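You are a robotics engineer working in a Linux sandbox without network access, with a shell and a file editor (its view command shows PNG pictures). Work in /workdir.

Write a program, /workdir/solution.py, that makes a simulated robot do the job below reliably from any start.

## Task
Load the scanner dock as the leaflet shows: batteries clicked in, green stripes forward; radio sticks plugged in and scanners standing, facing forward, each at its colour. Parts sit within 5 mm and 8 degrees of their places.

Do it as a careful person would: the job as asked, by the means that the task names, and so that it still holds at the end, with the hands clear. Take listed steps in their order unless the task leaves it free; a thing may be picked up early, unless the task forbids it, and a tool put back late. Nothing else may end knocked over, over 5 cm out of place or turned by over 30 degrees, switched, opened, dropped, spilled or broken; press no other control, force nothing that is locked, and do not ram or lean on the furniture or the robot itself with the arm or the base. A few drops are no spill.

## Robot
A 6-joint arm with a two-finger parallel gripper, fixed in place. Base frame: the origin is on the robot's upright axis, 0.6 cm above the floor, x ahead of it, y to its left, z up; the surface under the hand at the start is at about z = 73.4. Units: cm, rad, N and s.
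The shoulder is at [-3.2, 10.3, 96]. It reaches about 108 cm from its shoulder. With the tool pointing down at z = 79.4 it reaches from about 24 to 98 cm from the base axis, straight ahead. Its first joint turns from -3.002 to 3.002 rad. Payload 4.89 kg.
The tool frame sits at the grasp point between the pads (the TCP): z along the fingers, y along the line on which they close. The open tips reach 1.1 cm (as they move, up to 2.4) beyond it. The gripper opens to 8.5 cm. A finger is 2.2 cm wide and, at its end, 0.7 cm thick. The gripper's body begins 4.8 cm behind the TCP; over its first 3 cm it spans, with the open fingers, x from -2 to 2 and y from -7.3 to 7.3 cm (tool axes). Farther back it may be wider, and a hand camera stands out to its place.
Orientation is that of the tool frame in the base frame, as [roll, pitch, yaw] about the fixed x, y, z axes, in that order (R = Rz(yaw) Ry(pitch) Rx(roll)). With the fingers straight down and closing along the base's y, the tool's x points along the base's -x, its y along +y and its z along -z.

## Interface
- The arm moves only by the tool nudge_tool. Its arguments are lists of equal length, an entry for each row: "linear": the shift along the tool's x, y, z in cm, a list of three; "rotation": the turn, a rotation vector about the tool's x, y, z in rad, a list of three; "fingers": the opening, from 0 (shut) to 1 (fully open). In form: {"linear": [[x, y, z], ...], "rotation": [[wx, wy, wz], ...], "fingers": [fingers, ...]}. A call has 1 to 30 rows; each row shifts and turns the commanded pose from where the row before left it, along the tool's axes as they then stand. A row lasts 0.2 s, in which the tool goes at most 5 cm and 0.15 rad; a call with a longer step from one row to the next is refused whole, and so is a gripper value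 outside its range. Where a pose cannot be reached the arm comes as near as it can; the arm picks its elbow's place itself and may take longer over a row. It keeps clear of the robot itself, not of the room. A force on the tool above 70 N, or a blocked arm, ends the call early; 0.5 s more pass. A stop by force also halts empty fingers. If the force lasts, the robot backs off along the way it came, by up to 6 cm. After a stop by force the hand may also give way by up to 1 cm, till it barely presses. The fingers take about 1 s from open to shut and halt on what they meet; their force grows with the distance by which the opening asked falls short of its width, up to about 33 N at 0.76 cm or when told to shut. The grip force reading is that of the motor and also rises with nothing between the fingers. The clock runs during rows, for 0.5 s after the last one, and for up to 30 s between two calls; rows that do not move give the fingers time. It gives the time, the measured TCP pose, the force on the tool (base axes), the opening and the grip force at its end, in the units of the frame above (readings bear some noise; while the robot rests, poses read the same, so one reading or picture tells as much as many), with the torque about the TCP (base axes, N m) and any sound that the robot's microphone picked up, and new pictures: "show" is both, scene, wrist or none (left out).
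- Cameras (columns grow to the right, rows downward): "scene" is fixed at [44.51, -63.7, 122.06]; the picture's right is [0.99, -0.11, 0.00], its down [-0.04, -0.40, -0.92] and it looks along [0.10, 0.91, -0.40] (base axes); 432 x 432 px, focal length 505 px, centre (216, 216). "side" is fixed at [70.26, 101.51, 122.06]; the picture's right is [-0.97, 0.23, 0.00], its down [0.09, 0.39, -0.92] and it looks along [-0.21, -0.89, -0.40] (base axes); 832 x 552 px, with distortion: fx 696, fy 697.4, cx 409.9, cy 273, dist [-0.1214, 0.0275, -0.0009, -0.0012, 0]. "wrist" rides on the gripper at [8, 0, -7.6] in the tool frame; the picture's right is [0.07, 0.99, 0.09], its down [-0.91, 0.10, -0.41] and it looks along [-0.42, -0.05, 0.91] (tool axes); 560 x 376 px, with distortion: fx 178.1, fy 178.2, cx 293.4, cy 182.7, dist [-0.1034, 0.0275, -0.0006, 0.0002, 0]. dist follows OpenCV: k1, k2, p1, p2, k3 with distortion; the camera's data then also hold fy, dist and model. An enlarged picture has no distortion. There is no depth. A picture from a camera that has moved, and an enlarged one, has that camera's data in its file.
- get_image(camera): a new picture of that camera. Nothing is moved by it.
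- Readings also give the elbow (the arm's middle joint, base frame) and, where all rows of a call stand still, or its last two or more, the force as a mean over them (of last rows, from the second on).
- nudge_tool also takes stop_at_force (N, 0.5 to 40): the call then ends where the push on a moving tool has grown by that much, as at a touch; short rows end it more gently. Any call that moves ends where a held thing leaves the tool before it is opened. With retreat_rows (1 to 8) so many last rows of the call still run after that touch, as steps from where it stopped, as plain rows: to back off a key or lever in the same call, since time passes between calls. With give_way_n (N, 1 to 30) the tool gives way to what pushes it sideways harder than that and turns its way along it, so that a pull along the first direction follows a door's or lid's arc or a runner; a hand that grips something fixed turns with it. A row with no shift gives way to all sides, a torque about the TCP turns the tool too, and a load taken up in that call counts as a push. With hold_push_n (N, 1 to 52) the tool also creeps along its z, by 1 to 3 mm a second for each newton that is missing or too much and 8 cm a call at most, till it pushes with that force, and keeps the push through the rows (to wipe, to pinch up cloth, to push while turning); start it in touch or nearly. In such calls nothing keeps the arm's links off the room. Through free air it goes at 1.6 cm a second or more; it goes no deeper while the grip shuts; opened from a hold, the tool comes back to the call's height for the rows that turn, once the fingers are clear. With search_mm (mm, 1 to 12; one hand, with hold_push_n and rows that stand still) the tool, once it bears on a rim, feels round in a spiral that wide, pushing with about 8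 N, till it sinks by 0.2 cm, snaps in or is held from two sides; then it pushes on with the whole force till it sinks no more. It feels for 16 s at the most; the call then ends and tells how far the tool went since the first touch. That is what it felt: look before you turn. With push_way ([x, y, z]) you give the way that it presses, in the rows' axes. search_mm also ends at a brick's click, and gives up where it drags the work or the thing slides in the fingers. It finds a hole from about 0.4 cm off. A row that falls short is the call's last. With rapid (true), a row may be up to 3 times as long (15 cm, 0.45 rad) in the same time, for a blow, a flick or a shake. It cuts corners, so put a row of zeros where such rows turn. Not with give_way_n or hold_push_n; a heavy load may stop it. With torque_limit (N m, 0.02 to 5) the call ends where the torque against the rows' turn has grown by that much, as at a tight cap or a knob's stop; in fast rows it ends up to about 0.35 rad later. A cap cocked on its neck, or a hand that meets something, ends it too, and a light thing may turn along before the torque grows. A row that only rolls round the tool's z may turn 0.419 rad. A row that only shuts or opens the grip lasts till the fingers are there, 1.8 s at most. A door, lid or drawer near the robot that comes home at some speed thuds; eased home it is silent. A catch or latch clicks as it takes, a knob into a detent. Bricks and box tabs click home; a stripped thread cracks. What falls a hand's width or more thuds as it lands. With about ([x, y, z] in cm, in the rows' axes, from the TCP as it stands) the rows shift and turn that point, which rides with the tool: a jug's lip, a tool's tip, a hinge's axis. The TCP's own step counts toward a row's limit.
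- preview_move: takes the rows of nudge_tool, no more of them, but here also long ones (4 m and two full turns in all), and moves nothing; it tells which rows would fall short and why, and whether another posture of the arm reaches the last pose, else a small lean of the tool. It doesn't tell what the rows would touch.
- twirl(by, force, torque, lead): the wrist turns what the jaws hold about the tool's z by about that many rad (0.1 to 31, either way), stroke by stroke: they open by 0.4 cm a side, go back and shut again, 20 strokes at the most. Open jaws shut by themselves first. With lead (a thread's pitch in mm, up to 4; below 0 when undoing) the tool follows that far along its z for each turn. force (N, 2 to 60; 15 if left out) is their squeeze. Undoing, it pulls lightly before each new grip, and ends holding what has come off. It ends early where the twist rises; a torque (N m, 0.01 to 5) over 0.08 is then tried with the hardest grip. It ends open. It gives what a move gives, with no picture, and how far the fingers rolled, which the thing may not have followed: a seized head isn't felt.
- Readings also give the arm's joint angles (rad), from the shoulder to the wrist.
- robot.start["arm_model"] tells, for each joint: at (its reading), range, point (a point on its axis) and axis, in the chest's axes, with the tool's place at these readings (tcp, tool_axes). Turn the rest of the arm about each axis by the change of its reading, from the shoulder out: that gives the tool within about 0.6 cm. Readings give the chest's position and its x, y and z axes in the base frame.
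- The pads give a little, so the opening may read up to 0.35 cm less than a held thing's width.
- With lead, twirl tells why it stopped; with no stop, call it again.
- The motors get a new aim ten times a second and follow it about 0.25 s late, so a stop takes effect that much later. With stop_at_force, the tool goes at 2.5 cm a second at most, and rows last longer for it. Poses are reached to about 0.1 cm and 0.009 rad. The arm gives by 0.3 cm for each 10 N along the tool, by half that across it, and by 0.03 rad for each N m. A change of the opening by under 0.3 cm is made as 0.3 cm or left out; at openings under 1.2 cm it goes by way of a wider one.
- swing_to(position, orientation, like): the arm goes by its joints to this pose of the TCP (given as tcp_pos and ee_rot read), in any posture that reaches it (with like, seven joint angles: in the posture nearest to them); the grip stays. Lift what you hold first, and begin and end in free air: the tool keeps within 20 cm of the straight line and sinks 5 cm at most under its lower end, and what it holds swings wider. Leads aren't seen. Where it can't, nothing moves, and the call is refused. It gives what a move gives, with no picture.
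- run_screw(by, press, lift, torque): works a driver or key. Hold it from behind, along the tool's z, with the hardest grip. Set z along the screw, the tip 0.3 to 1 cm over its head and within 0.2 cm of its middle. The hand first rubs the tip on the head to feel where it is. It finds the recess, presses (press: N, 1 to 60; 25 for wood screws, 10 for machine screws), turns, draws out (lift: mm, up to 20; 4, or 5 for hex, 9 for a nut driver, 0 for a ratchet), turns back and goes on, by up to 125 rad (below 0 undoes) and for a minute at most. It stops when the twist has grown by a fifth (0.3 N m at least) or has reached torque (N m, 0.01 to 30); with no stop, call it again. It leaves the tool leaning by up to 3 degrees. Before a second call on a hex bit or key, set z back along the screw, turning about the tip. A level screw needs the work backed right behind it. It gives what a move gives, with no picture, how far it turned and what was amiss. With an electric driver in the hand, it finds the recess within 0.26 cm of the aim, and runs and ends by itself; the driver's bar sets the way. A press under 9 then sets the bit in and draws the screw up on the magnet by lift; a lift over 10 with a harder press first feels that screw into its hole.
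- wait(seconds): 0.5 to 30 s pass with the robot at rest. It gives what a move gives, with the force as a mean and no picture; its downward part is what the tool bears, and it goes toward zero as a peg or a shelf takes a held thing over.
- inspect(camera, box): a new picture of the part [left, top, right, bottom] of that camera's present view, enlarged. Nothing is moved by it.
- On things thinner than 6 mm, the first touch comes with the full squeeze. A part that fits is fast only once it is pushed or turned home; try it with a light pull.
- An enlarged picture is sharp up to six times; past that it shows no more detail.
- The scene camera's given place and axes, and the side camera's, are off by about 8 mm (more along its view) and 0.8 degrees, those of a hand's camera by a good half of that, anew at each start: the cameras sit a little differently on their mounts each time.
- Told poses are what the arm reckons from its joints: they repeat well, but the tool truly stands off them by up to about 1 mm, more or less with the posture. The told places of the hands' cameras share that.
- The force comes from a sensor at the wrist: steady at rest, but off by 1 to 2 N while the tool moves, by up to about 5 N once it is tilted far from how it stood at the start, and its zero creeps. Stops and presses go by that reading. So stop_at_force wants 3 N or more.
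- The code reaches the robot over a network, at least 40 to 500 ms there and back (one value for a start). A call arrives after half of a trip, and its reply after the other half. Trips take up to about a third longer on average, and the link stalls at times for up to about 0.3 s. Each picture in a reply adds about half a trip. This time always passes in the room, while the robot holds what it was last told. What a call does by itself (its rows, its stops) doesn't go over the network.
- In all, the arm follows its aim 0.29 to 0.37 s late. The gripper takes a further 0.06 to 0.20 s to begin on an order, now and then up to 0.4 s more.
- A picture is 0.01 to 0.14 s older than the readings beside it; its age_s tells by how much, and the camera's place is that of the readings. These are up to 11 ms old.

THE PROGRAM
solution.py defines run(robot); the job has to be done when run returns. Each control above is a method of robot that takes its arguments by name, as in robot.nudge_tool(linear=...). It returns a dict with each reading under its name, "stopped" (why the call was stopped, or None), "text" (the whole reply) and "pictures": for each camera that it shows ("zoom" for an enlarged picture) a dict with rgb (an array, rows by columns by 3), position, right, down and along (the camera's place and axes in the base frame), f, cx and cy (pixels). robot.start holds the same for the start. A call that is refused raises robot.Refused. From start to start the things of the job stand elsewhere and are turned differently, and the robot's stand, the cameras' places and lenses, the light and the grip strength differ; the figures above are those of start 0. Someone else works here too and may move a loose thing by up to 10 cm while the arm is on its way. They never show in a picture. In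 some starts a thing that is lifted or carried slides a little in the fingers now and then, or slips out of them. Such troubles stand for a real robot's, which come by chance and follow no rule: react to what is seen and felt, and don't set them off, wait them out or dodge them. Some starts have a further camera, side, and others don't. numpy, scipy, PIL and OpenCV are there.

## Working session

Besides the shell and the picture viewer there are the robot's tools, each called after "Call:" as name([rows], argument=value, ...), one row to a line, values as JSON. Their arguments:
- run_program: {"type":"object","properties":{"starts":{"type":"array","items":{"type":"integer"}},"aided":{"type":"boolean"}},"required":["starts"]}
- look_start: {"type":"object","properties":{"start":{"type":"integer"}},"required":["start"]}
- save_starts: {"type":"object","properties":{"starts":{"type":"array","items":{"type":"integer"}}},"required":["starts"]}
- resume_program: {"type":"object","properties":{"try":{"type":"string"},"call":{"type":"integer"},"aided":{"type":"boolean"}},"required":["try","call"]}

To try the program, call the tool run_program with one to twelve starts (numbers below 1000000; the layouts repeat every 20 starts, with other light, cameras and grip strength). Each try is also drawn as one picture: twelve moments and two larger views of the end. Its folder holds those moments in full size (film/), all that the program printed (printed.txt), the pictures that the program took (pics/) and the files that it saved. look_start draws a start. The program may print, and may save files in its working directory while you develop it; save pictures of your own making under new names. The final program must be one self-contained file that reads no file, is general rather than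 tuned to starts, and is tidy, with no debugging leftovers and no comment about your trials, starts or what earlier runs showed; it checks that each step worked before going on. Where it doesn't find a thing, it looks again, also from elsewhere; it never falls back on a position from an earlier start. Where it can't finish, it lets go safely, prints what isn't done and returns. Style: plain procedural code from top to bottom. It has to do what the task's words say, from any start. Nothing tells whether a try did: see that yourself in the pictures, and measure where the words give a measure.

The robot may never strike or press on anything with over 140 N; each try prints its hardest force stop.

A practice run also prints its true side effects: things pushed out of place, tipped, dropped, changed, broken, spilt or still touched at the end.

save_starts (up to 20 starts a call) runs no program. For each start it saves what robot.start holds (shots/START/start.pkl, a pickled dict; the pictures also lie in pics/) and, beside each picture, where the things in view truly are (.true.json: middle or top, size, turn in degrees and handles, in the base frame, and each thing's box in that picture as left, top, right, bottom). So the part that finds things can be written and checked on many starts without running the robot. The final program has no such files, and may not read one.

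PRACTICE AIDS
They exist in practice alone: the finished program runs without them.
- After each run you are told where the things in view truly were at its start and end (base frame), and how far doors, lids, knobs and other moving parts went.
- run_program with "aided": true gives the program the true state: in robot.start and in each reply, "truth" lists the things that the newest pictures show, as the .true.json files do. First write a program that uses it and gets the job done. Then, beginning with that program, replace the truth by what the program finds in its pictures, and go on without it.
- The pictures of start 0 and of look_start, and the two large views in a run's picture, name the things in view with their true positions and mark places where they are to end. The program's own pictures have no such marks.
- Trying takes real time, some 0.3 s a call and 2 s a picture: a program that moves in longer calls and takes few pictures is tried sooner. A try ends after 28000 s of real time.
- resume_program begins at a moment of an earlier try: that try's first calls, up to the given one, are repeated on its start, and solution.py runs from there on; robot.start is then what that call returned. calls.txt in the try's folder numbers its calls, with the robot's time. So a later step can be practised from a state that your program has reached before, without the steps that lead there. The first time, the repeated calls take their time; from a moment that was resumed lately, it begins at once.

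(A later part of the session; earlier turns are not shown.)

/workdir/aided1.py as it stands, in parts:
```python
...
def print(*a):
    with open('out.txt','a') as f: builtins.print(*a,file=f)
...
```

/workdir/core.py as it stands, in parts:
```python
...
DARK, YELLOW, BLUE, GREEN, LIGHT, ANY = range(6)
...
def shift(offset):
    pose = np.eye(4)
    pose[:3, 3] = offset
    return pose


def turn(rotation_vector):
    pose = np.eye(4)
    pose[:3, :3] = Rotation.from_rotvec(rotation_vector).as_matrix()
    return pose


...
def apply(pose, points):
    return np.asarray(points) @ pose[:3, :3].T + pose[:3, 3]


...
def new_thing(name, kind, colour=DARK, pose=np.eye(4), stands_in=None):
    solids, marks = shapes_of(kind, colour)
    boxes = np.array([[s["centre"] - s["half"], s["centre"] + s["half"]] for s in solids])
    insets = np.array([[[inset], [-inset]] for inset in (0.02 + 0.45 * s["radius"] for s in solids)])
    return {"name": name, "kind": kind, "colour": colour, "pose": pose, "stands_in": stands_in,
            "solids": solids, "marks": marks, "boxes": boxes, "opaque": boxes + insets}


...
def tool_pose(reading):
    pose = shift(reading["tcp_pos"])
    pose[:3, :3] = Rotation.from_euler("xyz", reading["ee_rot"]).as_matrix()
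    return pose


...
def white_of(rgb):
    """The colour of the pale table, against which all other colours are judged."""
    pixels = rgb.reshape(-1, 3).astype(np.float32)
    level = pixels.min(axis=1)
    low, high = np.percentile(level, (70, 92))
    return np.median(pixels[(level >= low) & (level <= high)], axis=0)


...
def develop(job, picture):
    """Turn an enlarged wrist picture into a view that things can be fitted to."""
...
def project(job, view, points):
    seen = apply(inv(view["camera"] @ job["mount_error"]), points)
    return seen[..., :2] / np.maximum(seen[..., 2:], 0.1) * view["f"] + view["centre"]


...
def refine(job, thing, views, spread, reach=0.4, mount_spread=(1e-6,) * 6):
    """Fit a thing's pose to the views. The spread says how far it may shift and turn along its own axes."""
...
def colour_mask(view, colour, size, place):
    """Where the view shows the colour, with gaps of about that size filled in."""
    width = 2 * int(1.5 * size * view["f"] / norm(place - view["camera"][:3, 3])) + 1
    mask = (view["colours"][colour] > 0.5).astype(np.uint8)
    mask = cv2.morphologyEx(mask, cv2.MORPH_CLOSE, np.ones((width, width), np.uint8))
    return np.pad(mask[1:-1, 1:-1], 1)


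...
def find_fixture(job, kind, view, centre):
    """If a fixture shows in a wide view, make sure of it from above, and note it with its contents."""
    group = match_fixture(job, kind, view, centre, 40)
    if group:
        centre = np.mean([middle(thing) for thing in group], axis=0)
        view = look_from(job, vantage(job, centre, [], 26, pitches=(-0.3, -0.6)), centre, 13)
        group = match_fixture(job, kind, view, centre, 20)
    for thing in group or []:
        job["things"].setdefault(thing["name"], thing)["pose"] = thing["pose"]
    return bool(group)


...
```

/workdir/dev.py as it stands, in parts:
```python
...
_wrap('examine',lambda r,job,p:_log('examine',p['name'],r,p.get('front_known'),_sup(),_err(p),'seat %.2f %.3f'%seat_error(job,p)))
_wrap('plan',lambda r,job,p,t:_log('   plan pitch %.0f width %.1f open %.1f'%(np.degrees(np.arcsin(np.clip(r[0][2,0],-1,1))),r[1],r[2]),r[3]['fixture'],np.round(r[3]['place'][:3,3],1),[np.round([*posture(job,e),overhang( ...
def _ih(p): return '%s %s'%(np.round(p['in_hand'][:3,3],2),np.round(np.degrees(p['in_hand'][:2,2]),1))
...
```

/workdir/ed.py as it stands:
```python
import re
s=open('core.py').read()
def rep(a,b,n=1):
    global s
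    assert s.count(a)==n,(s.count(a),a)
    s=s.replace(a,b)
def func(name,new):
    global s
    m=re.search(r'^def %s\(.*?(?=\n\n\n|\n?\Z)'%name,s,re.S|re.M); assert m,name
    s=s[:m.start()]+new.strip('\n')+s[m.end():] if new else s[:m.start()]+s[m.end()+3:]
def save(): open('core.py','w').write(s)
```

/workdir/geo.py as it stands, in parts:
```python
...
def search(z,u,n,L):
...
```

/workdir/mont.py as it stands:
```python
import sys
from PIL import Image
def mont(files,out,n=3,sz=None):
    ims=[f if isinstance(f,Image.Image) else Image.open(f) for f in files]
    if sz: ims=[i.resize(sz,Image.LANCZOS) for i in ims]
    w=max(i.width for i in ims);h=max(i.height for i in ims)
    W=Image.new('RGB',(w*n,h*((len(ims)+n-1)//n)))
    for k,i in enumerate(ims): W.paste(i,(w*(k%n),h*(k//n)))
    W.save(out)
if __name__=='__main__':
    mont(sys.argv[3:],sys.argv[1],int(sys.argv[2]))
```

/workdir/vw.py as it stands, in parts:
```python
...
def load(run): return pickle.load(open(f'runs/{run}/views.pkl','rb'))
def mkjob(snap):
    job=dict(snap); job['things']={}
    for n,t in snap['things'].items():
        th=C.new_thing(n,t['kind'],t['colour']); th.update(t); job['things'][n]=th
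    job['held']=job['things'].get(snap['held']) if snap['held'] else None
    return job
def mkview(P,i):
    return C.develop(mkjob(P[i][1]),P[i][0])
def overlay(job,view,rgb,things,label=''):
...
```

```bash
cd /workdir && tail -12 runs/014_start26/out.txt | cut -c1-200; for s in 26 35 20 21 34 39; do echo == $s; grep -E "find .* True|calib|sup\[[0-9]" runs/014_start$s/out.txt | cut -c1-200; tail -3 runs/014_start$s/out.txt | head -1; done
```

```text
  File "solution.py", line 1068, in run
    if not load(job, part):
           ~~~~^^^^^^^^^^^
  File "solution.py", line 1047, in load
    transfer(job, part, *plan(job, part))
                         ~~~~^^^^^^^^^^^
  File "solution.py", line 1091, in g
    if after: after(r,*a,**k)
              ~~~~~^^^^^^^^^^
TypeError: <lambda>() missing 1 required positional argument: 't'

  64.7 cpu 7.970503828000001
== 26
  12.5 find dock True [0.8, 0.83] pic2 sup[0.93, 0.96] [ 64.71 -35.8   76.6 ] yaw 33.9 tilt 0.0 ERR [-0.29 -0.3   0.1 ] yaw -0.1 truetilt 0
  32.8 calib True pic7 sup[0.96, 0.96] [0.04 0.07 0.19] [ 0.0042  0.0086 -0.0059] [ 64.98 -35.57  76.51] yaw 34.5 tilt 0.0 ERR [-0.02 -0.07  0.01] yaw 0.5 truetilt 0
  38.7 find tray False [0.4, None] pic8 sup[0.09] 
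  46.5 find holder True [0.34, 0.71, 0.31, 0.75] pic9 sup[0.9, 0.85] [ 88.05 -17.7   74.91] yaw -114.1 tilt 0.0 ERR [ 0.05 -0.    0.01] yaw -0.1 truetilt 0
  57.5 find tray True [0.4, 0.75, 0.31, 0.74] pic11 sup[0.95, 0.93] [ 41.68 -59.87  74.51] yaw -130.8 tilt 0.0 ERR [-0.02  0.03  0.01] yaw 0.2 truetilt 0
  64.7 examine battery 1 True True pic13 sup[0.88, 0.86] [ 47.53 -57.78  77.13] yaw 49.4 tilt 0.6 ERR [0.03 0.02 0.03] yaw 0.4 truetilt 0 seat 24.64 0.261
TypeError: <lambda>() missing 1 required positional argument: 't'
== 35
  28.1 find dock True [0.78, 0.73] pic4 sup[0.94, 0.98] [ 77.34 -25.08  78.41] yaw 76.1 tilt 0.0 ERR [0.24 0.62 0.11] yaw 0.1 truetilt 0
  48.3 calib True pic9 sup[0.98, 0.98] [-0.44  0.09  0.1 ] [ 0.0018 -0.0063  0.0025] [ 77.2  -25.72  78.4 ] yaw 75.7 tilt 0.0 ERR [ 0.1  -0.02  0.1 ] yaw -0.3 truetilt 0
  62.0 find tray True [0.79, 0.49, 0.83, 0.41] pic11 sup[0.79, 0.93] [ 60.24 -50.16  76.4 ] yaw -142.3 tilt 0.0 ERR [0.04 0.04 0.1 ] yaw -0.3 truetilt 0
  72.2 find holder True [0.79, 0.43, 0.73, 0.35] pic12 sup[0.9, 0.94] [100.18  -6.97  76.8 ] yaw -117.7 tilt 0.0 ERR [0.08 0.03 0.1 ] yaw 0.3 truetilt 0
  88.1 examine battery 3 True True pic14 sup[0.76, 0.81] [ 57.79 -55.79  79.05] yaw -143.3 tilt 0.8 ERR [0.09 0.01 0.15] yaw 0.7 truetilt 0 seat 29.82 2.460
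TypeError: <lambda>() missing 1 required positional argument: 't'
== 20
  12.4 find dock True [0.82, 0.83] pic2 sup[0.94, 0.97] [66.62 19.52 76.8 ] yaw 99.0 tilt 0.0 ERR [ 0.02  0.12 -0.3 ] yaw 0.0 truetilt 0
  34.1 calib True pic7 sup[0.98, 0.98] [-0.06  0.1  -0.31] [-0.0004 -0.0035 -0.0026] [66.57 19.34 77.11] yaw 99.1 tilt 0.0 ERR [-0.03 -0.06  0.01] yaw 0.1 truetilt 0
  40.3 find holder False [0.2, 0.37] pic8 sup[0.1] 
  52.2 find tray True [0.35, 0.83, 0.59, 0.84] pic10 sup[0.9, 0.95] [ 60.87 -11.68  75.11] yaw -85.8 tilt 0.0 ERR [-0.03  0.02  0.01] yaw 0.2 truetilt 0
  67.9 find holder True [0.36, 0.77, 0.52, 0.8] pic12 sup[0.87, 0.88] [65.56 49.45 75.51] yaw -94.3 tilt 0.0 ERR [ 0.06 -0.05  0.01] yaw -0.3 truetilt 0
  82.2 examine battery 1 True True pic14 sup[0.9, 0.91] [63.49 -6.08 77.74] yaw 94.3 tilt 0.2 ERR [-0.01  0.02  0.04] yaw 0.3 truetilt 0 seat 19.76 0.083
TypeError: <lambda>() missing 1 required positional argument: 't'
== 21
   6.0 find dock True [0.59, 0.54] pic1 sup[0.97, 0.99] [ 59.48 -33.26  77.47] yaw 143.3 tilt 0.0 ERR [-0.32 -0.56  0.27] yaw 0.3 truetilt 0
  28.4 calib True pic6 sup[0.98, 0.98] [ 0.62 -0.27  0.17] [-0.0006 -0.0014 -0.002 ] [ 59.77 -32.76  77.19] yaw 143.4 tilt 0.0 ERR [-0.03 -0.06 -0.01] yaw 0.4 truetilt 0
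  46.5 find holder True [0.72, 0.37, 0.8, 0.33] pic8 sup[0.91, 0.93] [ 84.52 -18.15  75.59] yaw -126.5 tilt 0.0 ERR [ 0.02 -0.05 -0.01] yaw -0.5 truetilt 0
  58.3 find tray True [0.41, 0.78, None, 0.86] pic10 sup[0.95, 0.95] [ 40.19 -53.87  75.19] yaw -160.2 tilt 0.0 ERR [-0.01  0.03 -0.01] yaw -0.2 truetilt 0
  70.7 examine battery 3 True True pic12 sup[0.94, 0.91] [ 36.14 -58.56  77.82] yaw 20.0 tilt 0.9 ERR [ 0.04 -0.06  0.02] yaw 0.0 truetilt 0 seat 31.76 2.153
TypeError: <lambda>() missing 1 required positional argument: 't'
== 34
  10.7 find dock True [0.9, 0.86] pic2 sup[0.91, 0.97] [ 78.06 -26.66  77.36] yaw -122.1 tilt 0.0 ERR [-0.04  0.14 -0.04] yaw -0.1 truetilt 0
  30.0 calib True pic7 sup[0.96, 0.96] [ 0.07 -0.02  0.16] [-0.0001 -0.0027 -0.0037] [ 78.11 -26.73  77.26] yaw -121.9 tilt 0.0 ERR [ 0.01  0.07 -0.14] yaw 0.1 truetilt 0
  42.0 find holder True [0.4, 0.8, 0.35, 0.72] pic9 sup[0.93, 0.92] [99.35 -7.55 75.66] yaw -124.2 tilt 0.0 ERR [ 0.05  0.05 -0.14] yaw -0.2 truetilt 0
  52.6 find tray True [0.37, 0.83, 0.5, 0.83] pic11 sup[0.95, 0.95] [ 56.91 -52.47  75.26] yaw -137.3 tilt 0.0 ERR [ 0.01  0.03 -0.14] yaw -0.3 truetilt 0
  59.7 examine battery 2 True True pic13 sup[0.9, 0.92] [ 58.91 -54.62  77.88] yaw -137.2 tilt 1.0 ERR [ 0.01  0.08 -0.12] yaw -0.2 truetilt 0 seat 28.94 0.267
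TypeError: <lambda>() missing 1 required positional argument: 't'
== 39
   7.3 find dock True [0.8, 0.79] pic1 sup[0.85, 0.94] [ 69.72 -25.68  76.57] yaw -45.0 tilt 0.0 ERR [ 0.42 -0.08  0.07] yaw 0.0 truetilt 0
  30.2 calib True pic6 sup[0.95, 0.95] [-0.25 -0.04 -0.27] [0.0069 0.0038 0.0135] [ 69.34 -25.61  76.57] yaw -45.5 tilt 0.0 ERR [ 0.04 -0.01  0.07] yaw -0.5 truetilt 0
  36.9 find tray False [0.38, 0.25] pic7 sup[0.17] 
  44.3 find holder False [0.72, 0.36, 0.28, 0.34] pic8 sup[0.93] 
  55.5 find tray True [0.83, 0.46, 0.81, 0.53] pic10 sup[0.9, 0.93] [ 45.44 -53.32  74.57] yaw -130.0 tilt 0.0 ERR [ 0.04 -0.02  0.07] yaw -0.0 truetilt 0
  71.8 find holder False [0.85, 0.43, 0.33, 0.32] pic12 sup[0.89] 
 117.4 find holder False [0.35, 0.31, 0.33, 0.3] pic18 sup[0.65] 
LookupError: could not find the holder
```

```bash
cd /workdir && sed -i "s/_wrap('plan',lambda r,job,p,t:/_wrap('plan',lambda r,job,p:/" dev.py && python - <<'EOF'
from vw import *
ims=[]
for run,idx in (('014_start39',[7,8,12]),('014_start21',[1]),('014_start35',[12]),('014_start20',[12])):
    P=load(run)
    for i in idx:
        job=mkjob(P[i+1][1]); ims.append(overlay(job,mkview(P,i),P[i][0]['rgb'],job['things'].values(),run+' %d f%.0f'%(i,P[i][0]['f'])))
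mont(ims,'v.png',3)
EOF
```

```text
(no output)
```

View /workdir/v.png

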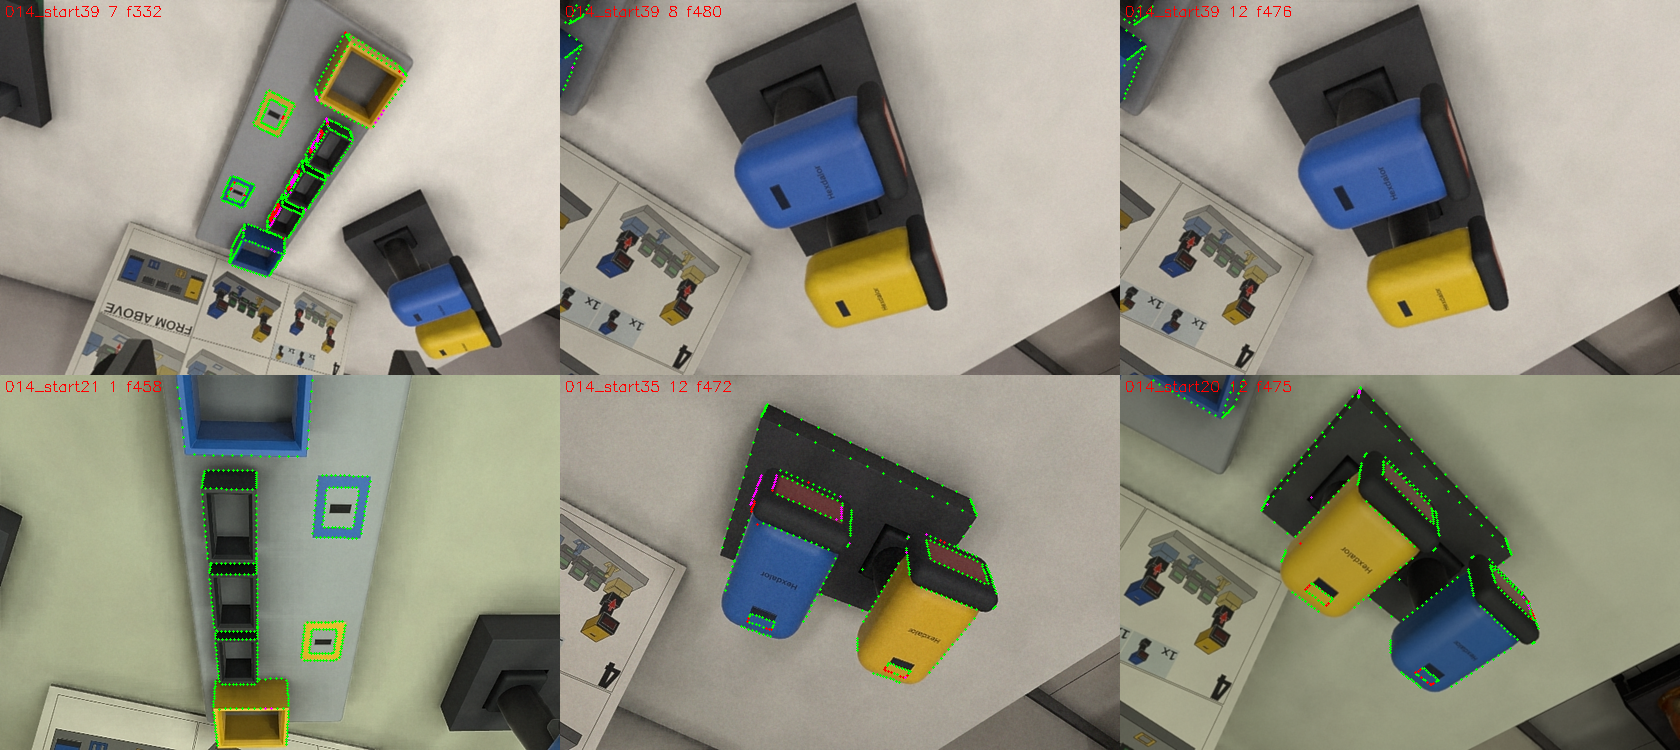

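```bash
cd /workdir && python - <<'EOF'
from ed import *
rep('''    """Where the view shows the colour, with gaps of about that size filled in."""''','''    """Where the view shows the colour, with gaps of about that size filled in. Parts may cover what is dark."""''')
rep('''    mask = (view["colours"][colour] > 0.5).astype(np.uint8)''','''    mask = (view["colours"][[DARK, YELLOW, BLUE] if colour == DARK else [colour]].max(axis=0) > 0.5).astype(np.uint8)''')
rep('pitches=(-0.3, -0.6)), centre, 13)','pitches=(-0.3, -0.6)), centre, 15)')
save()
EOF
cat core.py dev.py > solution.py
```

```text
(no output)
```

Call:
run_program(starts=[39], aided=true)

```text
start 39: the program ran to its end; ended at 562 s after 280 calls; force stops 0; side effects: none; picture: runs/015_start39/film.png
truly, at the start (base frame, cm): scanner dock middle [69.3, -25.6, 76.5], turned -45.0 degrees; yellow stocktake scanner middle [94.2, -9.2, 81.8], turned -164.0 degrees; blue stocktake scanner middle [85.0, -11.9, 81.8], turned -164.0 degrees; scanner battery middle [51.2, -51.1, 77.1], turned 50.0 degrees; scanner battery middle [47.7, -55.2, 77.1], turned -130.0 degrees; scanner battery middle [44.3, -59.4, 77.1], turned 50.0 degrees; yellow radio stick middle [45.4, -48.7, 76.3], turned -130.0 degrees; blue radio stick middle [40.9, -54.0, 76.3], turned 51.0 degrees; battery holder middle [45.4, -53.3, 74.5], turned -130.0 degrees
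truly, at the end (base frame, cm): scanner dock middle [69.3, -25.6, 76.5], turned -45.0 degrees; yellow stocktake scanner middle [60.7, -16.6, 84.4], turned -46.0 degrees; blue stocktake scanner middle [78.2, -34.3, 84.4], turned -46.0 degrees; scanner battery middle [75.4, -27.1, 79.7], turned -46.0 degrees; scanner battery middle [71.6, -23.3, 79.8], turned -46.0 degrees; scanner battery middle [50.1, -21.6, 74.2], turned 172.0 degrees; yellow radio stick middle [62.9, -24.2, 78.0], turned 44.0 degrees; blue radio stick middle [72.2, -29.7, 77.4], turned 35.0 degrees; scanner holder middle [90.2, -12.5, 74.9], turned -164.0 degrees
battery 3: it slipped out of the fingers
found no way to grip the battery 3
battery 3 NOT DONE
found no way to grip the blue stick
blue stick NOT DONE
```

```bash
cd /workdir && sed -n '/examine battery 3/,/examine blue scanner/p' runs/015_start39/out.txt | cut -c1-330
```

```text
 181.8 examine battery 3 True True pic26 sup[0.69, 0.69, 0.69, 0.69, 0.44, 0.69, 0.72, 0.75] [ 44.22 -59.39  77.2 ] yaw 49.8 tilt 0.9 ERR [-0.08  0.01  0.1 ] yaw -0.2 truetilt 0 seat 46.42 1.668
 181.8    plan pitch 0 width 2.0 open 4.4 dock [-5.4  3.2  3.2] [[21.5, -2.1, 0.0, 0.0], [27.1, 0.3, 0.0, 0.0]]
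 198.9    picked pic27 sup[0.92] 2.02 [-0.04 -0.    6.08] [-0.2  0. ]
 215.8 examine battery 3 False True pic29 sup[0.12, 0.22, 0.19, 0.17, 0.28, 0.31, 0.21, 0.2] [ 44.22 -59.39  77.2 ] yaw 49.8 tilt 0.9 ERR [ -5.88 -37.79   3.  ] yaw -122.2 truetilt 90 seat 46.42 1.668
 224.4 find tray True [0.75, 0.75] pic31 sup[0.91, 0.95] [ 45.46 -53.33  74.54] yaw -130.4 tilt 0.0 ERR [ 0.06 -0.03  0.04] yaw -0.4 truetilt 0
 232.6 examine battery 3 False True pic33 sup[0.14, 0.21, 0.18, 0.19, 0.3, 0.18, 0.31, 0.31] [ 44.23 -59.4   77.2 ] yaw 49.8 tilt 0.9 ERR [ -5.87 -37.8    3.  ] yaw -122.2 truetilt 90 seat 46.43 1.668
 241.9 fallen 2 0.85 pic35 sup[0.83, 0.82, 0.82, 0.58, 0.58, 0.59, 0.59, 0.44, 0.44, 0.44, 0.44, 0.61, 0.7, 0.7, 0.73, 0.78, 0.78, 0.78, 0.78, 0.55, 0.55, 0.64, 0.64, 0.59, 0.6] None cpu 33
 241.9 fallen 7 0.81 pic35 sup[0.48, 0.48, 0.65, 0.65, 0.64, 0.64, 0.58, 0.58, 0.68, 0.68, 0.79, 0.79, 0.64, 0.64, 0.78, 0.78, 0.37, 0.37, 0.33, 0.33, 0.75, 0.75, 0.56, 0.56, 0.7] [ 67.44 -19.68  75.92] yaw 43.8 tilt 52.5 ERR [-4.16  3.62 -3.88] yaw 89.8 truetilt 2 cpu 97
 289.5 examine battery 3 True False pic37 sup[0.5, 0.0, 0.44, 0.42, 0.36, 0.29, 0.71, 0.7] [ 67.71 -20.38  75.68] yaw 39.2 tilt 41.2 ERR [-3.89  2.92 -4.12] yaw 85.2 truetilt 2 seat 4.13 1.520
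 303.8 examine yellow stick True True pic39 sup[0.8, 0.79] [ 45.29 -48.66  76.35] yaw -130.7 tilt 3.7 ERR [-0.11  0.04  0.05] yaw -0.7 truetilt 0 seat 30.20 0.110
 303.8    plan pitch 0 width 1.1 open 3.5 dock [-5.5 -3.6  2.3] [[28.4, 1.2, 0.0, 0.0], [30.6, -1.4, 0.0, 0.0]]
 315.0    picked pic40 sup[0.66] 1.08 [-0.03  0.    4.88] [ 0.3 -0. ]
 325.1    grip pic41 sup[0.74, 0.64] [-0.07 -0.03  5.05] [-0.3  0.3] [ 62.96 -24.18  81.61] yaw 44.4 tilt 1.0 ERR [0.06 0.02 0.01] yaw 0.4 truetilt 1
 325.1    hover pic42 sup[0.9] [ 69.38 -25.61  76.52] yaw -45.8 tilt 0.0 ERR [ 0.08 -0.01  0.02] yaw -0.8 truetilt 0
 331.2       rows {'stop_at_force': 5} [62.86, -24.28, 81.4] [-0.1, -0.7, 1.6] 1.08 ['TOUCH'] h=0.82
 333.1       rows {'hold_push_n': 9} [62.85, -24.26, 81.31] [-1.6, 0.5, 7.5] 1.08 [] h=0.73
 334.9       rows {'hold_push_n': 18} [62.84, -24.32, 81.09] [-3.9, 1.2, 15.6] 1.08 [] h=0.51
 336.7       rows {'hold_push_n': 27} [62.84, -24.29, 80.62] [-4.7, 3.3, 19.2] 1.08 ['heard: snap'] h=0.04
 336.7    inserted True h=0.04
 347.9 examine yellow stick True True pic44 sup[0.73, 0.76] [ 62.92 -24.2   78.12] yaw 43.4 tilt 2.3 ERR [0.02 0.   0.12] yaw -0.6 truetilt 2 seat 0.16 0.043
 358.3 examine blue stick True True pic46 sup[0.79, 0.79] [ 40.71 -53.97  76.39] yaw -128.4 tilt 3.4 ERR [-0.09  0.03  0.09] yaw 179.6 truetilt 0 seat 37.12 0.142
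 358.3    plan pitch 0 width 1.1 open 3.5 dock [ 5.5 -3.6  2.3] [[26.8, 1.0, 0.0, 0.0], [20.2, -1.4, 0.0, 0.0]]
 369.6    picked pic47 sup[0.74] 1.12 [0.   0.   4.85] [ 0.1 -0. ]
 379.7    grip pic48 sup[0.57, 0.77] [-0.36 -0.03  5.71] [ 0.5 -0. ] [ 70.94 -31.89  81.  ] yaw 44.1 tilt 0.4 ERR [ 0.24  0.21 -0.5 ] yaw -179.9 truetilt 1
 379.7    hover pic49 sup[0.84] [ 69.42 -25.56  76.53] yaw -45.7 tilt 0.0 ERR [0.12 0.04 0.03] yaw -0.7 truetilt 0
 386.2       rows {'stop_at_force': 5} [70.39, -32.2, 81.61] [-0.4, -0.5, 1.1] 1.08 ['TOUCH'] h=0.37
 388.0       rows {'hold_push_n': 9} [70.4, -32.2, 81.61] [-1.7, 0.9, 9.2] 1.08 [] h=0.37
 389.8       rows {'hold_push_n': 18} [70.42, -32.2, 81.61] [-4.1, 3.2, 19.0] 1.08 [] h=0.37
 391.7       rows {'hold_push_n': 27} [70.44, -32.2, 81.6] [-5.8, 4.0, 27.2] 1.08 [] h=0.35
 393.6       rows {'hold_push_n': 36} [70.5, -32.23, 81.6] [-8.2, 5.8, 36.7] 1.12 [] h=0.35
 395.4       rows {'hold_push_n': 44} [70.56, -32.13, 81.42] [-4.8, 8.2, 41.4] 1.12 [] h=0.18
 397.3       rows {'hold_push_n': 52} [70.7, -32.05, 80.28] [-2.2, 10.7, 41.6] 1.08 [] h=-0.96
 397.3    grip pic50 sup[0.53, 0.67] [-0.36 -0.05  5.31] [ 0.5 -0.1] [ 70.98 -31.87  77.42] yaw 44.3 tilt 0.3 ERR [ 0.18  0.13 -1.38] yaw -179.7 truetilt 11
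 397.3    inserted False h=-0.56
 409.7 examine blue stick False True pic52 sup[0.27, 0.3, 0.37, 0.35, 0.26, 0.22, 0.24, 0.45] [ 70.69 -32.01  77.98] yaw 44.3 tilt 0.0 ERR [-1.51 -2.31  0.58] yaw 168.3 truetilt 90 seat 0.00 0.000
 419.1 find dock True [0.68, 0.73] pic54 sup[0.77, 0.81] [ 69.34 -25.57  76.53] yaw -45.8 tilt 0.0 ERR [0.04 0.03 0.03] yaw -0.8 truetilt 0
 427.3 examine blue stick False True pic56 sup[0.2, 0.33, 0.38, 0.32, 0.28, 0.3, 0.24, 0.39] [ 70.59 -32.03  77.98] yaw 44.2 tilt 0.0 ERR [-1.61 -2.33  0.58] yaw 168.2 truetilt 90 seat 0.00 0.000
 434.8 fallen 2 0.85 pic58 sup[0.87, 0.78, 0.7, 0.87, 0.83, 0.74, 0.0, 0.44, 0.8, 0.67, 0.43, 0.74, 0.83, 0.32, 0.73, 0.35, 0.55, 0.45, 0.71, 0.43, 0.83, 0.67, 0.78, 0.41, 0.49] [ 72.16 -29.79  77.62] yaw 39.3 tilt 93.1 ERR [-0.04 -0.09  0.22] yaw 163.3 truetilt 90 cpu 112
 455.3 examine blue stick True True pic60 sup[0.68, 0.68, 0.68, 0.68, 0.68, 0.68, 0.68, 0.67] [ 72.18 -29.85  77.49] yaw -28.6 tilt 90.1 ERR [-0.02 -0.15  0.09] yaw 95.4 truetilt 90 seat 2.74 1.578
 464.9 examine blue scanner True True pic62 sup[0.71, 0.72] [ 85.1  -11.99  81.8 ] yaw -164.1 tilt 1.0 ERR [ 0.1  -0.09  0.  ] yaw -0.1 truetilt 0 seat 20.07 2.065
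```

View /workdir/runs/015_start39/film.png

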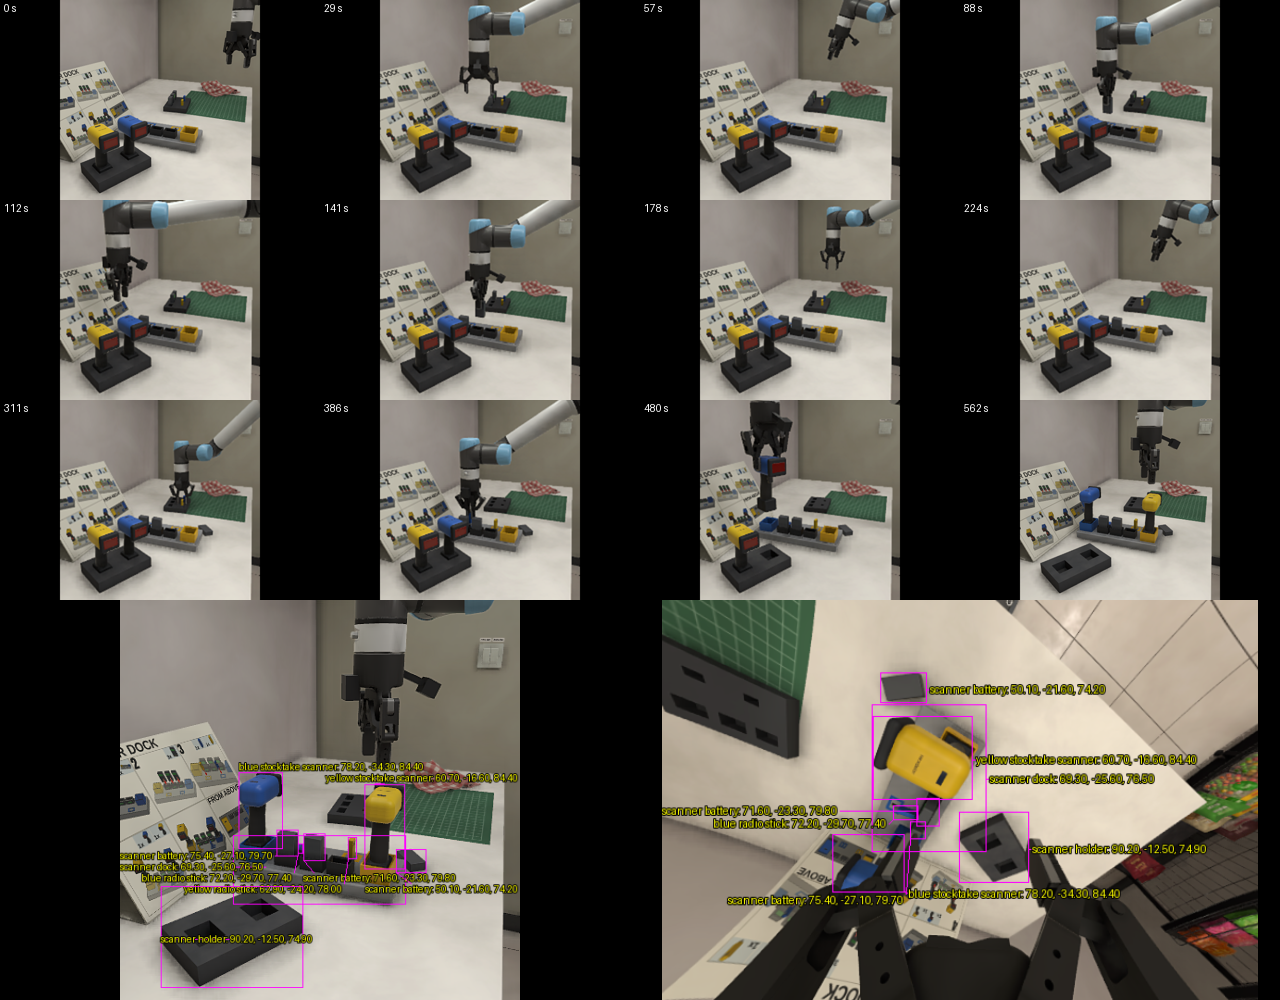

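```bash
cd /workdir && awk '$2>194 && $2<212' runs/015_start39/calls.txt; python - <<'EOF'
from vw import *
ims=[]
P=load('015_start39')
print(P[30][1]['things']['battery 3']['last_held'])
for i in (34,35,41,48,50,60):
    job=mkjob(P[i+1][1]); ims.append(overlay(job,mkview(P,i),P[i][0]['rgb'],job['things'].values(),' %d f%.0f'%(i,P[i][0]['f'])))
mont(ims,'v.png',3)
EOF
```

```text
102 194.5 s nudge_tool
103 196.6 s nudge_tool
104 198.9 s nudge_tool
105 200.3 s nudge_tool
106 204.1 s nudge_tool
107 206.4 s nudge_tool
108 208.2 s nudge_tool
109 211.9 s nudge_tool
[ 64.52 -23.31  91.55]
```

View /workdir/v.png

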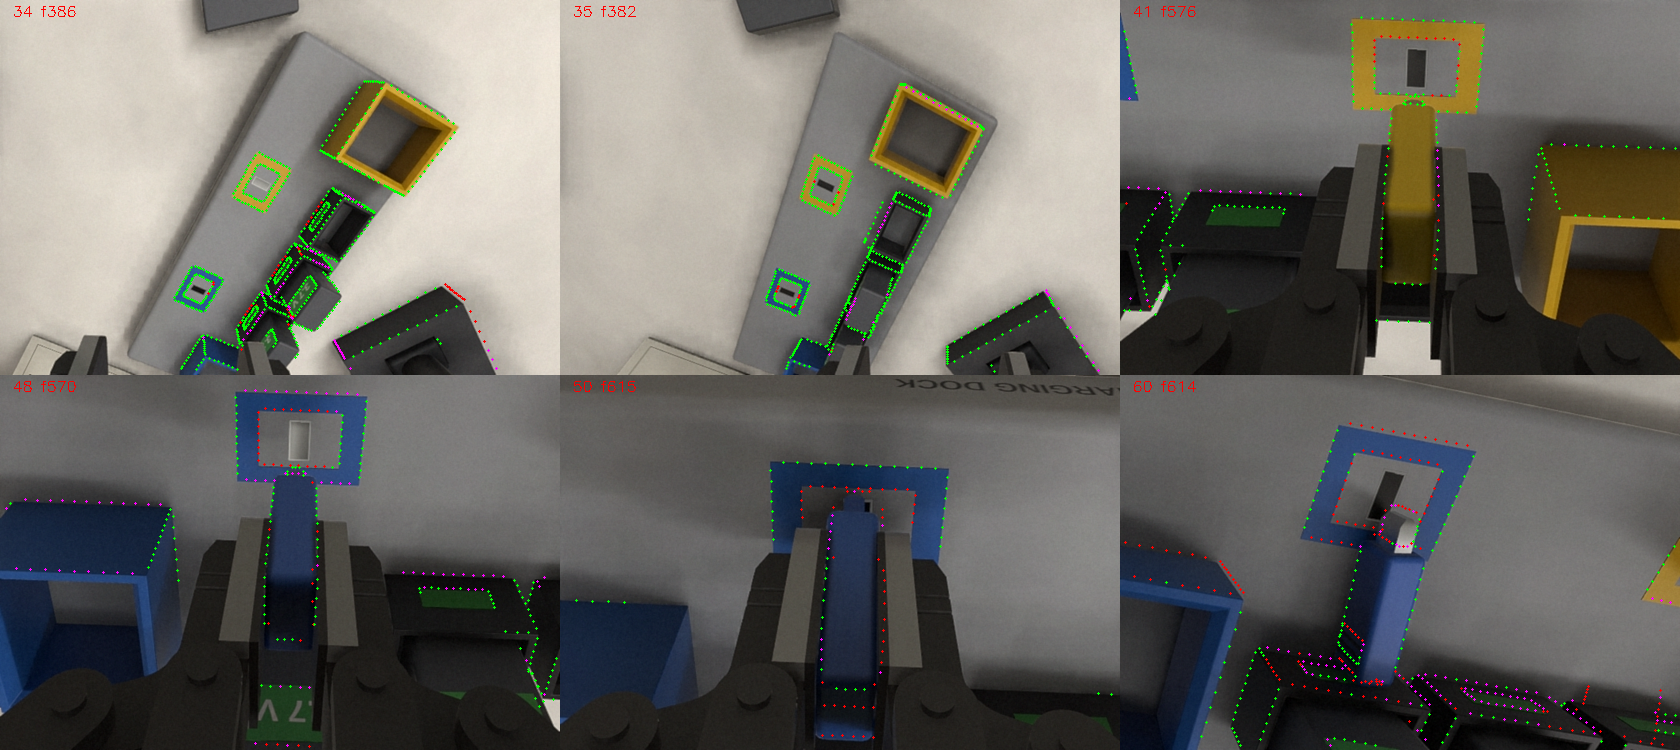

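```bash
cd /workdir && cat > prof.py <<'EOF'
import sys,re,glob
for f in sorted(sum([glob.glob('runs/%s*/out.txt'%a) for a in sys.argv[1:]],[])):
    out=''
    for l in open(f):
        m=re.search(r'examine (\w+ \w+)',l)
        if m: name=m.group(1)
        if 'picked' in l: out+='\n  '+name+':'
        m=re.search(r"rows \{'(\w+)': (\d+).*h=(-?[\d.]+)",l)
        if m: out+=(' | ' if m.group(1)[0]=='s' else ' ')+m.group(3)+('*' if 'snap' in l else '')
    print(f,out)
EOF
python prof.py 012 015 | grep -v "scanner: | -\?0\.[01].$"
```

```text
runs/012_start15/out.txt 
  battery 3: | 1.51 1.03 0.74 -0.00*
  battery 2: | 0.86 0.51 0.02*
  blue stick: | 0.88 0.88 0.87 | 0.79 0.69 0.46 0.02*
  yellow stick: | 0.87 0.87 0.54 0.03*
  blue scanner: | 2.65 | 2.77 | 2.71 | 0.02
  blue scanner: | 2.60 | 2.76 | 2.86 | 0.06
  yellow scanner: | 2.35
runs/012_start4/out.txt 
  battery 1: | 1.42 0.92 0.18 -0.02*
  battery 2: | 1.62 1.27 0.87 0.05*
  battery 3: | 0.81 0.64 0.02*
  yellow stick: | 0.73 0.73 0.73 | 0.81 0.60 0.37 0.01*
  blue stick: | 0.78 0.76 0.50 0.11*
runs/012_start6/out.txt 
  battery 1: | 1.49 0.91 0.54 -0.03*
  battery 2: | 1.37 0.93 0.59 -0.12*
  battery 3: | 1.52 1.06 0.73 -0.05*
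  blue stick: | 0.86 0.70 0.51 0.03*
  yellow stick: | 0.85 0.83 0.82 | 0.81 0.69 0.47 -0.07*
runs/012_start9/out.txt 
  battery 1: | 1.35 0.85 -0.00*
  battery 2: | 1.51 0.95 0.69 -0.04*
  battery 3: | 1.63 1.05 0.65 -0.10*
  blue stick: | 0.59 0.44 -0.02*
  yellow stick: | 0.74 0.67 0.45 -0.01*
runs/015_start39/out.txt 
  battery 1: | 0.83 0.70 -0.03*
  battery 2: | 0.72 0.49 -0.08*
  battery 3:
  yellow stick: | 0.82 0.73 0.51 0.04*
  blue stick: | 0.37 0.37 0.37 0.35 0.35 0.18 -0.96
```

```bash
cd /workdir && ls runs/002_start3 runs/003_start3 runs/004_start3 runs/005_start3; python - <<'EOF'
import pickle,glob
for f in glob.glob('runs/00[2-5]*/log.pkl'):
    s,L=pickle.load(open(f,'rb')); print(f,[(l[0],l[1]) for l in L])
EOF
```

```text
runs/002_start3:
calls.txt
film
film.png
log.pkl
pics
printed.txt
solution.py

runs/003_start3:
calls.txt
film
film.png
log.pkl
pics
printed.txt
solution.py

runs/004_start3:
calls.txt
film
film.png
log.pkl
pics
printed.txt
solution.py

runs/005_start3:
calls.txt
film
film.png
pics
printed.txt
solution.py
runs/004_start3/log.pkl [('dock', 'wrist'), ('dock', 'wrist'), ('dock', 'wrist'), ('dock', 'wrist'), ('dock', 'wrist'), ('dock', 'wrist'), ('dock', 'wrist'), ('dock', 'wrist'), ('dock', 'wrist'), ('dock', 'wrist'), ('dock', 'wrist'), ('dock', 'wrist'), ('dock', 'wrist'), ('dock', 'wrist'), ('dock', 'wrist'), ('dock', 'wrist'), ('dock', 'wrist'), ('dock', 'wrist'), ('dock', 'wrist'), ('dock', 'wrist'), ('dock', 'wrist'), ('tray', 'wrist'), ('stick', 'wrist'), ('batt', 'wrist'), ('tray', 'wrist'), ('stick', 'wrist'), ('batt', 'wrist'), ('tray', 'wrist'), ('stick', 'wrist'), ('batt', 'wrist'), ('tray', 'wrist'), ('stick', 'wrist'), ('batt', 'wrist'), ('tray', 'wrist'), ('stick', 'wrist'), ('batt', 'wrist'), ('tray', 'wrist'), ('stick',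 'wrist'), ('batt', 'wrist'), ('hbatt', 'wrist'), ('hbatt', 'wrist'), ('hbatt', 'scene'), ('hbatt', 'scene'), ('hbatt', 'scene'), ('scan', 'wrist'), ('scanh', 'wrist'), ('scan', 'wrist'), ('scanh', 'wrist'), ('scan', 'wrist'), ('scanh', 'wrist'), ('scan', 'wrist'), ('scanh', 'wrist'), ('scan', 'wrist'), ('scanh', 'wrist'), ('scan', 'wrist'), ('scanh', 'wrist'), ('scan', 'wrist'), ('scanh', 'wrist'), ('scan', 'wrist'), ('scanh', 'wrist'), ('hscan', 'wrist'), ('hscan', 'scene'), ('hscan', 'wrist'), ('hand', 'scene'), ('hscan', 'scene'), ('hscan', 'scene'), ('hscan', 'scene')]Traceback (most recent call last):
  File "<stdin>", line 3, in <module>
ValueError: too many values to unpack (expected 2)
```

```bash
cd /workdir && python - <<'EOF'
import pickle
from PIL import Image
from mont import mont
s,L=pickle.load(open('runs/004_start3/log.pkl','rb'))
idx=[i for i,l in enumerate(L) if l[0] in('hscan','scan')]
print(idx)
mont([Image.fromarray(L[i][3]['pictures']['zoom']['rgb']).resize((420,282) if L[i][1]=='wrist' else (282,282)) for i in idx],'v.png',4)
EOF
```

```text
[44, 46, 48, 50, 52, 54, 56, 58, 60, 61, 62, 64, 65, 66]
```

View /workdir/v.png

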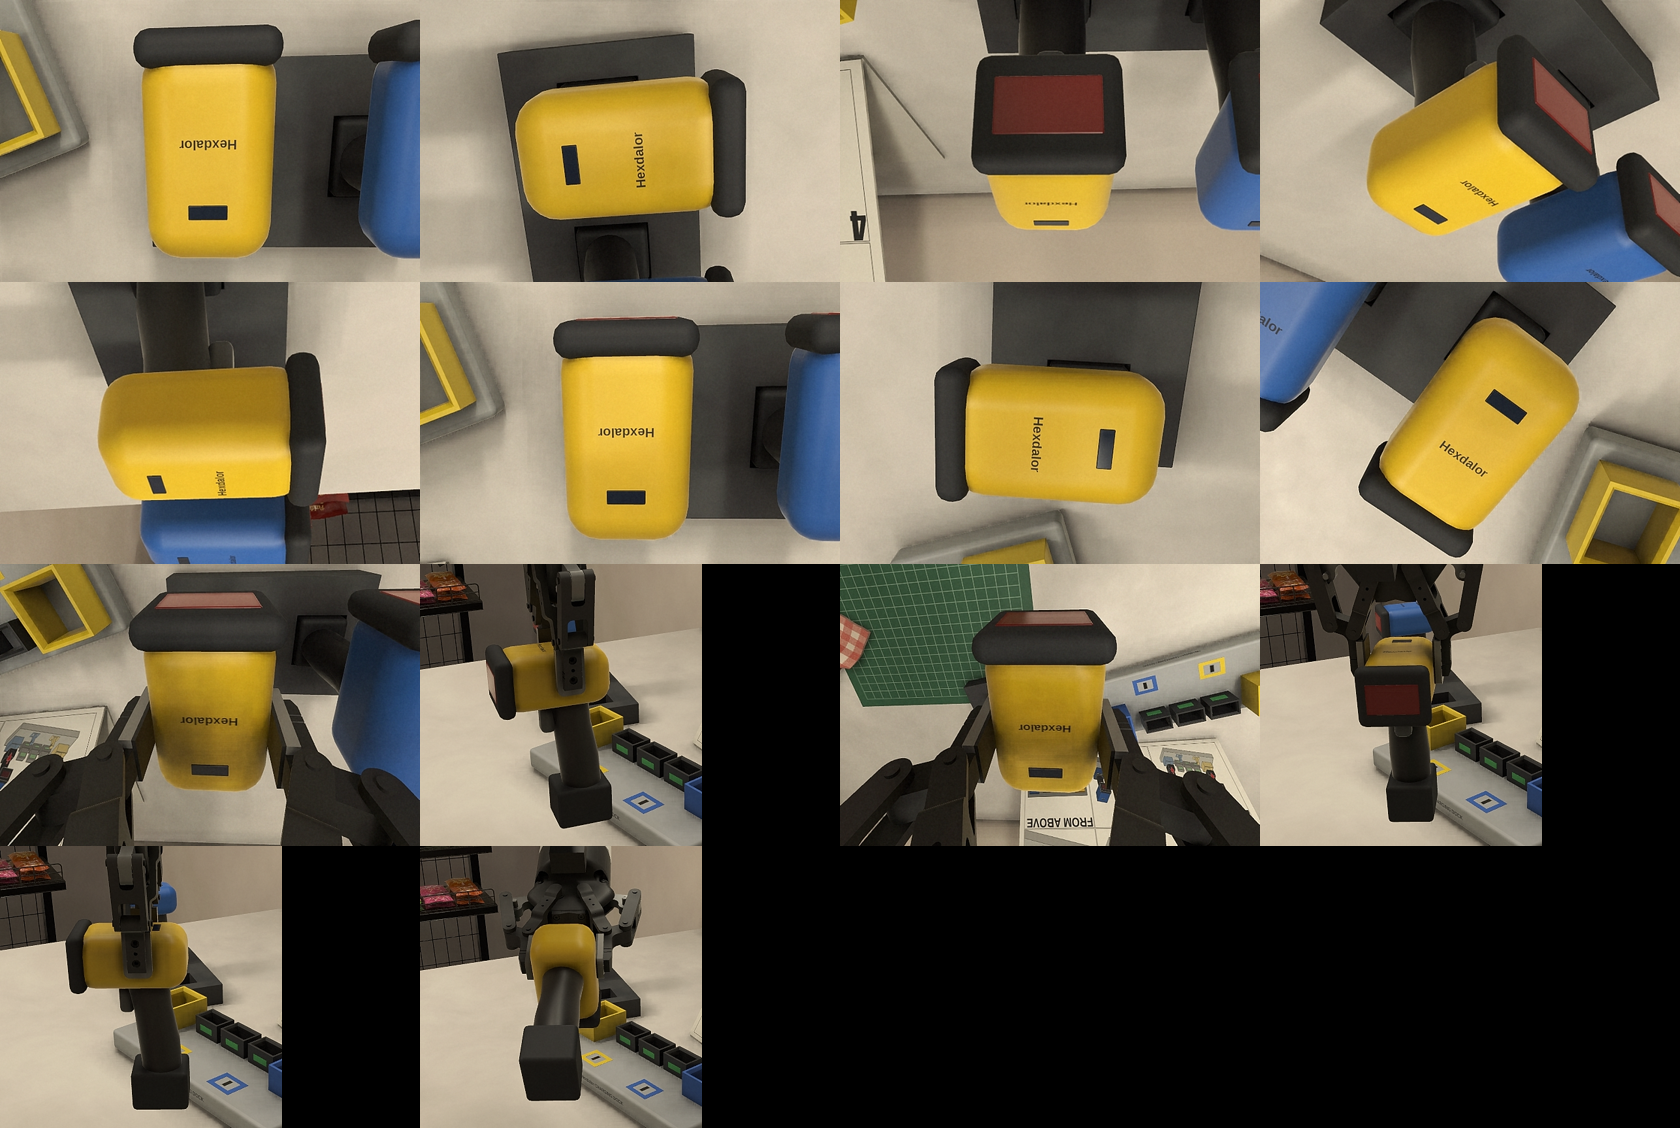

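```bash
cd /workdir && python - <<'EOF'
import pickle,numpy as np,cv2
from PIL import Image
from mont import mont
import core as C
s,L=pickle.load(open('runs/004_start3/log.pkl','rb'))
ims=[]
for i in (65,64):
    tag,cam,r,a=L[i]; pic=a['pictures']['zoom']
    t=[t for t in a['truth'] if t['name'].startswith('yellow sto')][0]
    pose=C.shift(t['centre'])@C.turn(np.radians(t['yaw'])*C.Z)@C.shift((0,2.08,-7.95))
    th=C.new_thing('s','scanner',C.YELLOW,pose)
    job={'white':C.white_of(pic['rgb']),'tool':C.tool_pose(r),'width':r['width'],'things':{'s':th},'mount_error':np.eye(4)}
    v=C.develop(job,pic)
    print(C.refine(job,th,[v],(1,1,1,.003,.003,.003),1.5),C.refine(job,th,[v],(1,1,1,.01,.01,.003),.4),t['tilt'])
    im=(255*(pic['rgb']/255.)**0.55).astype(np.uint8); im=cv2.resize(im,None,fx=2,fy=2,interpolation=cv2.INTER_CUBIC)
    for u in range(-4,4):
        for z in range(0,13):
            p=C.project(job,v,C.apply(th['pose'],(0,u,z) if i==65 else (u,0,z)))*2+0.5
            cv2.circle(im,(int(round(p[0])),int(round(p[1]))),2,(255,0,0) if u==0 or z%6==0 else (0,255,255),-1)
    ims.append(Image.fromarray(im[300:,200:700]))
mont(ims,'v.png',2)
EOF
```

```text
0.8702290076335878 0.8702290076335878 1
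0.9387755102040817 0.9591836734693877 1
```

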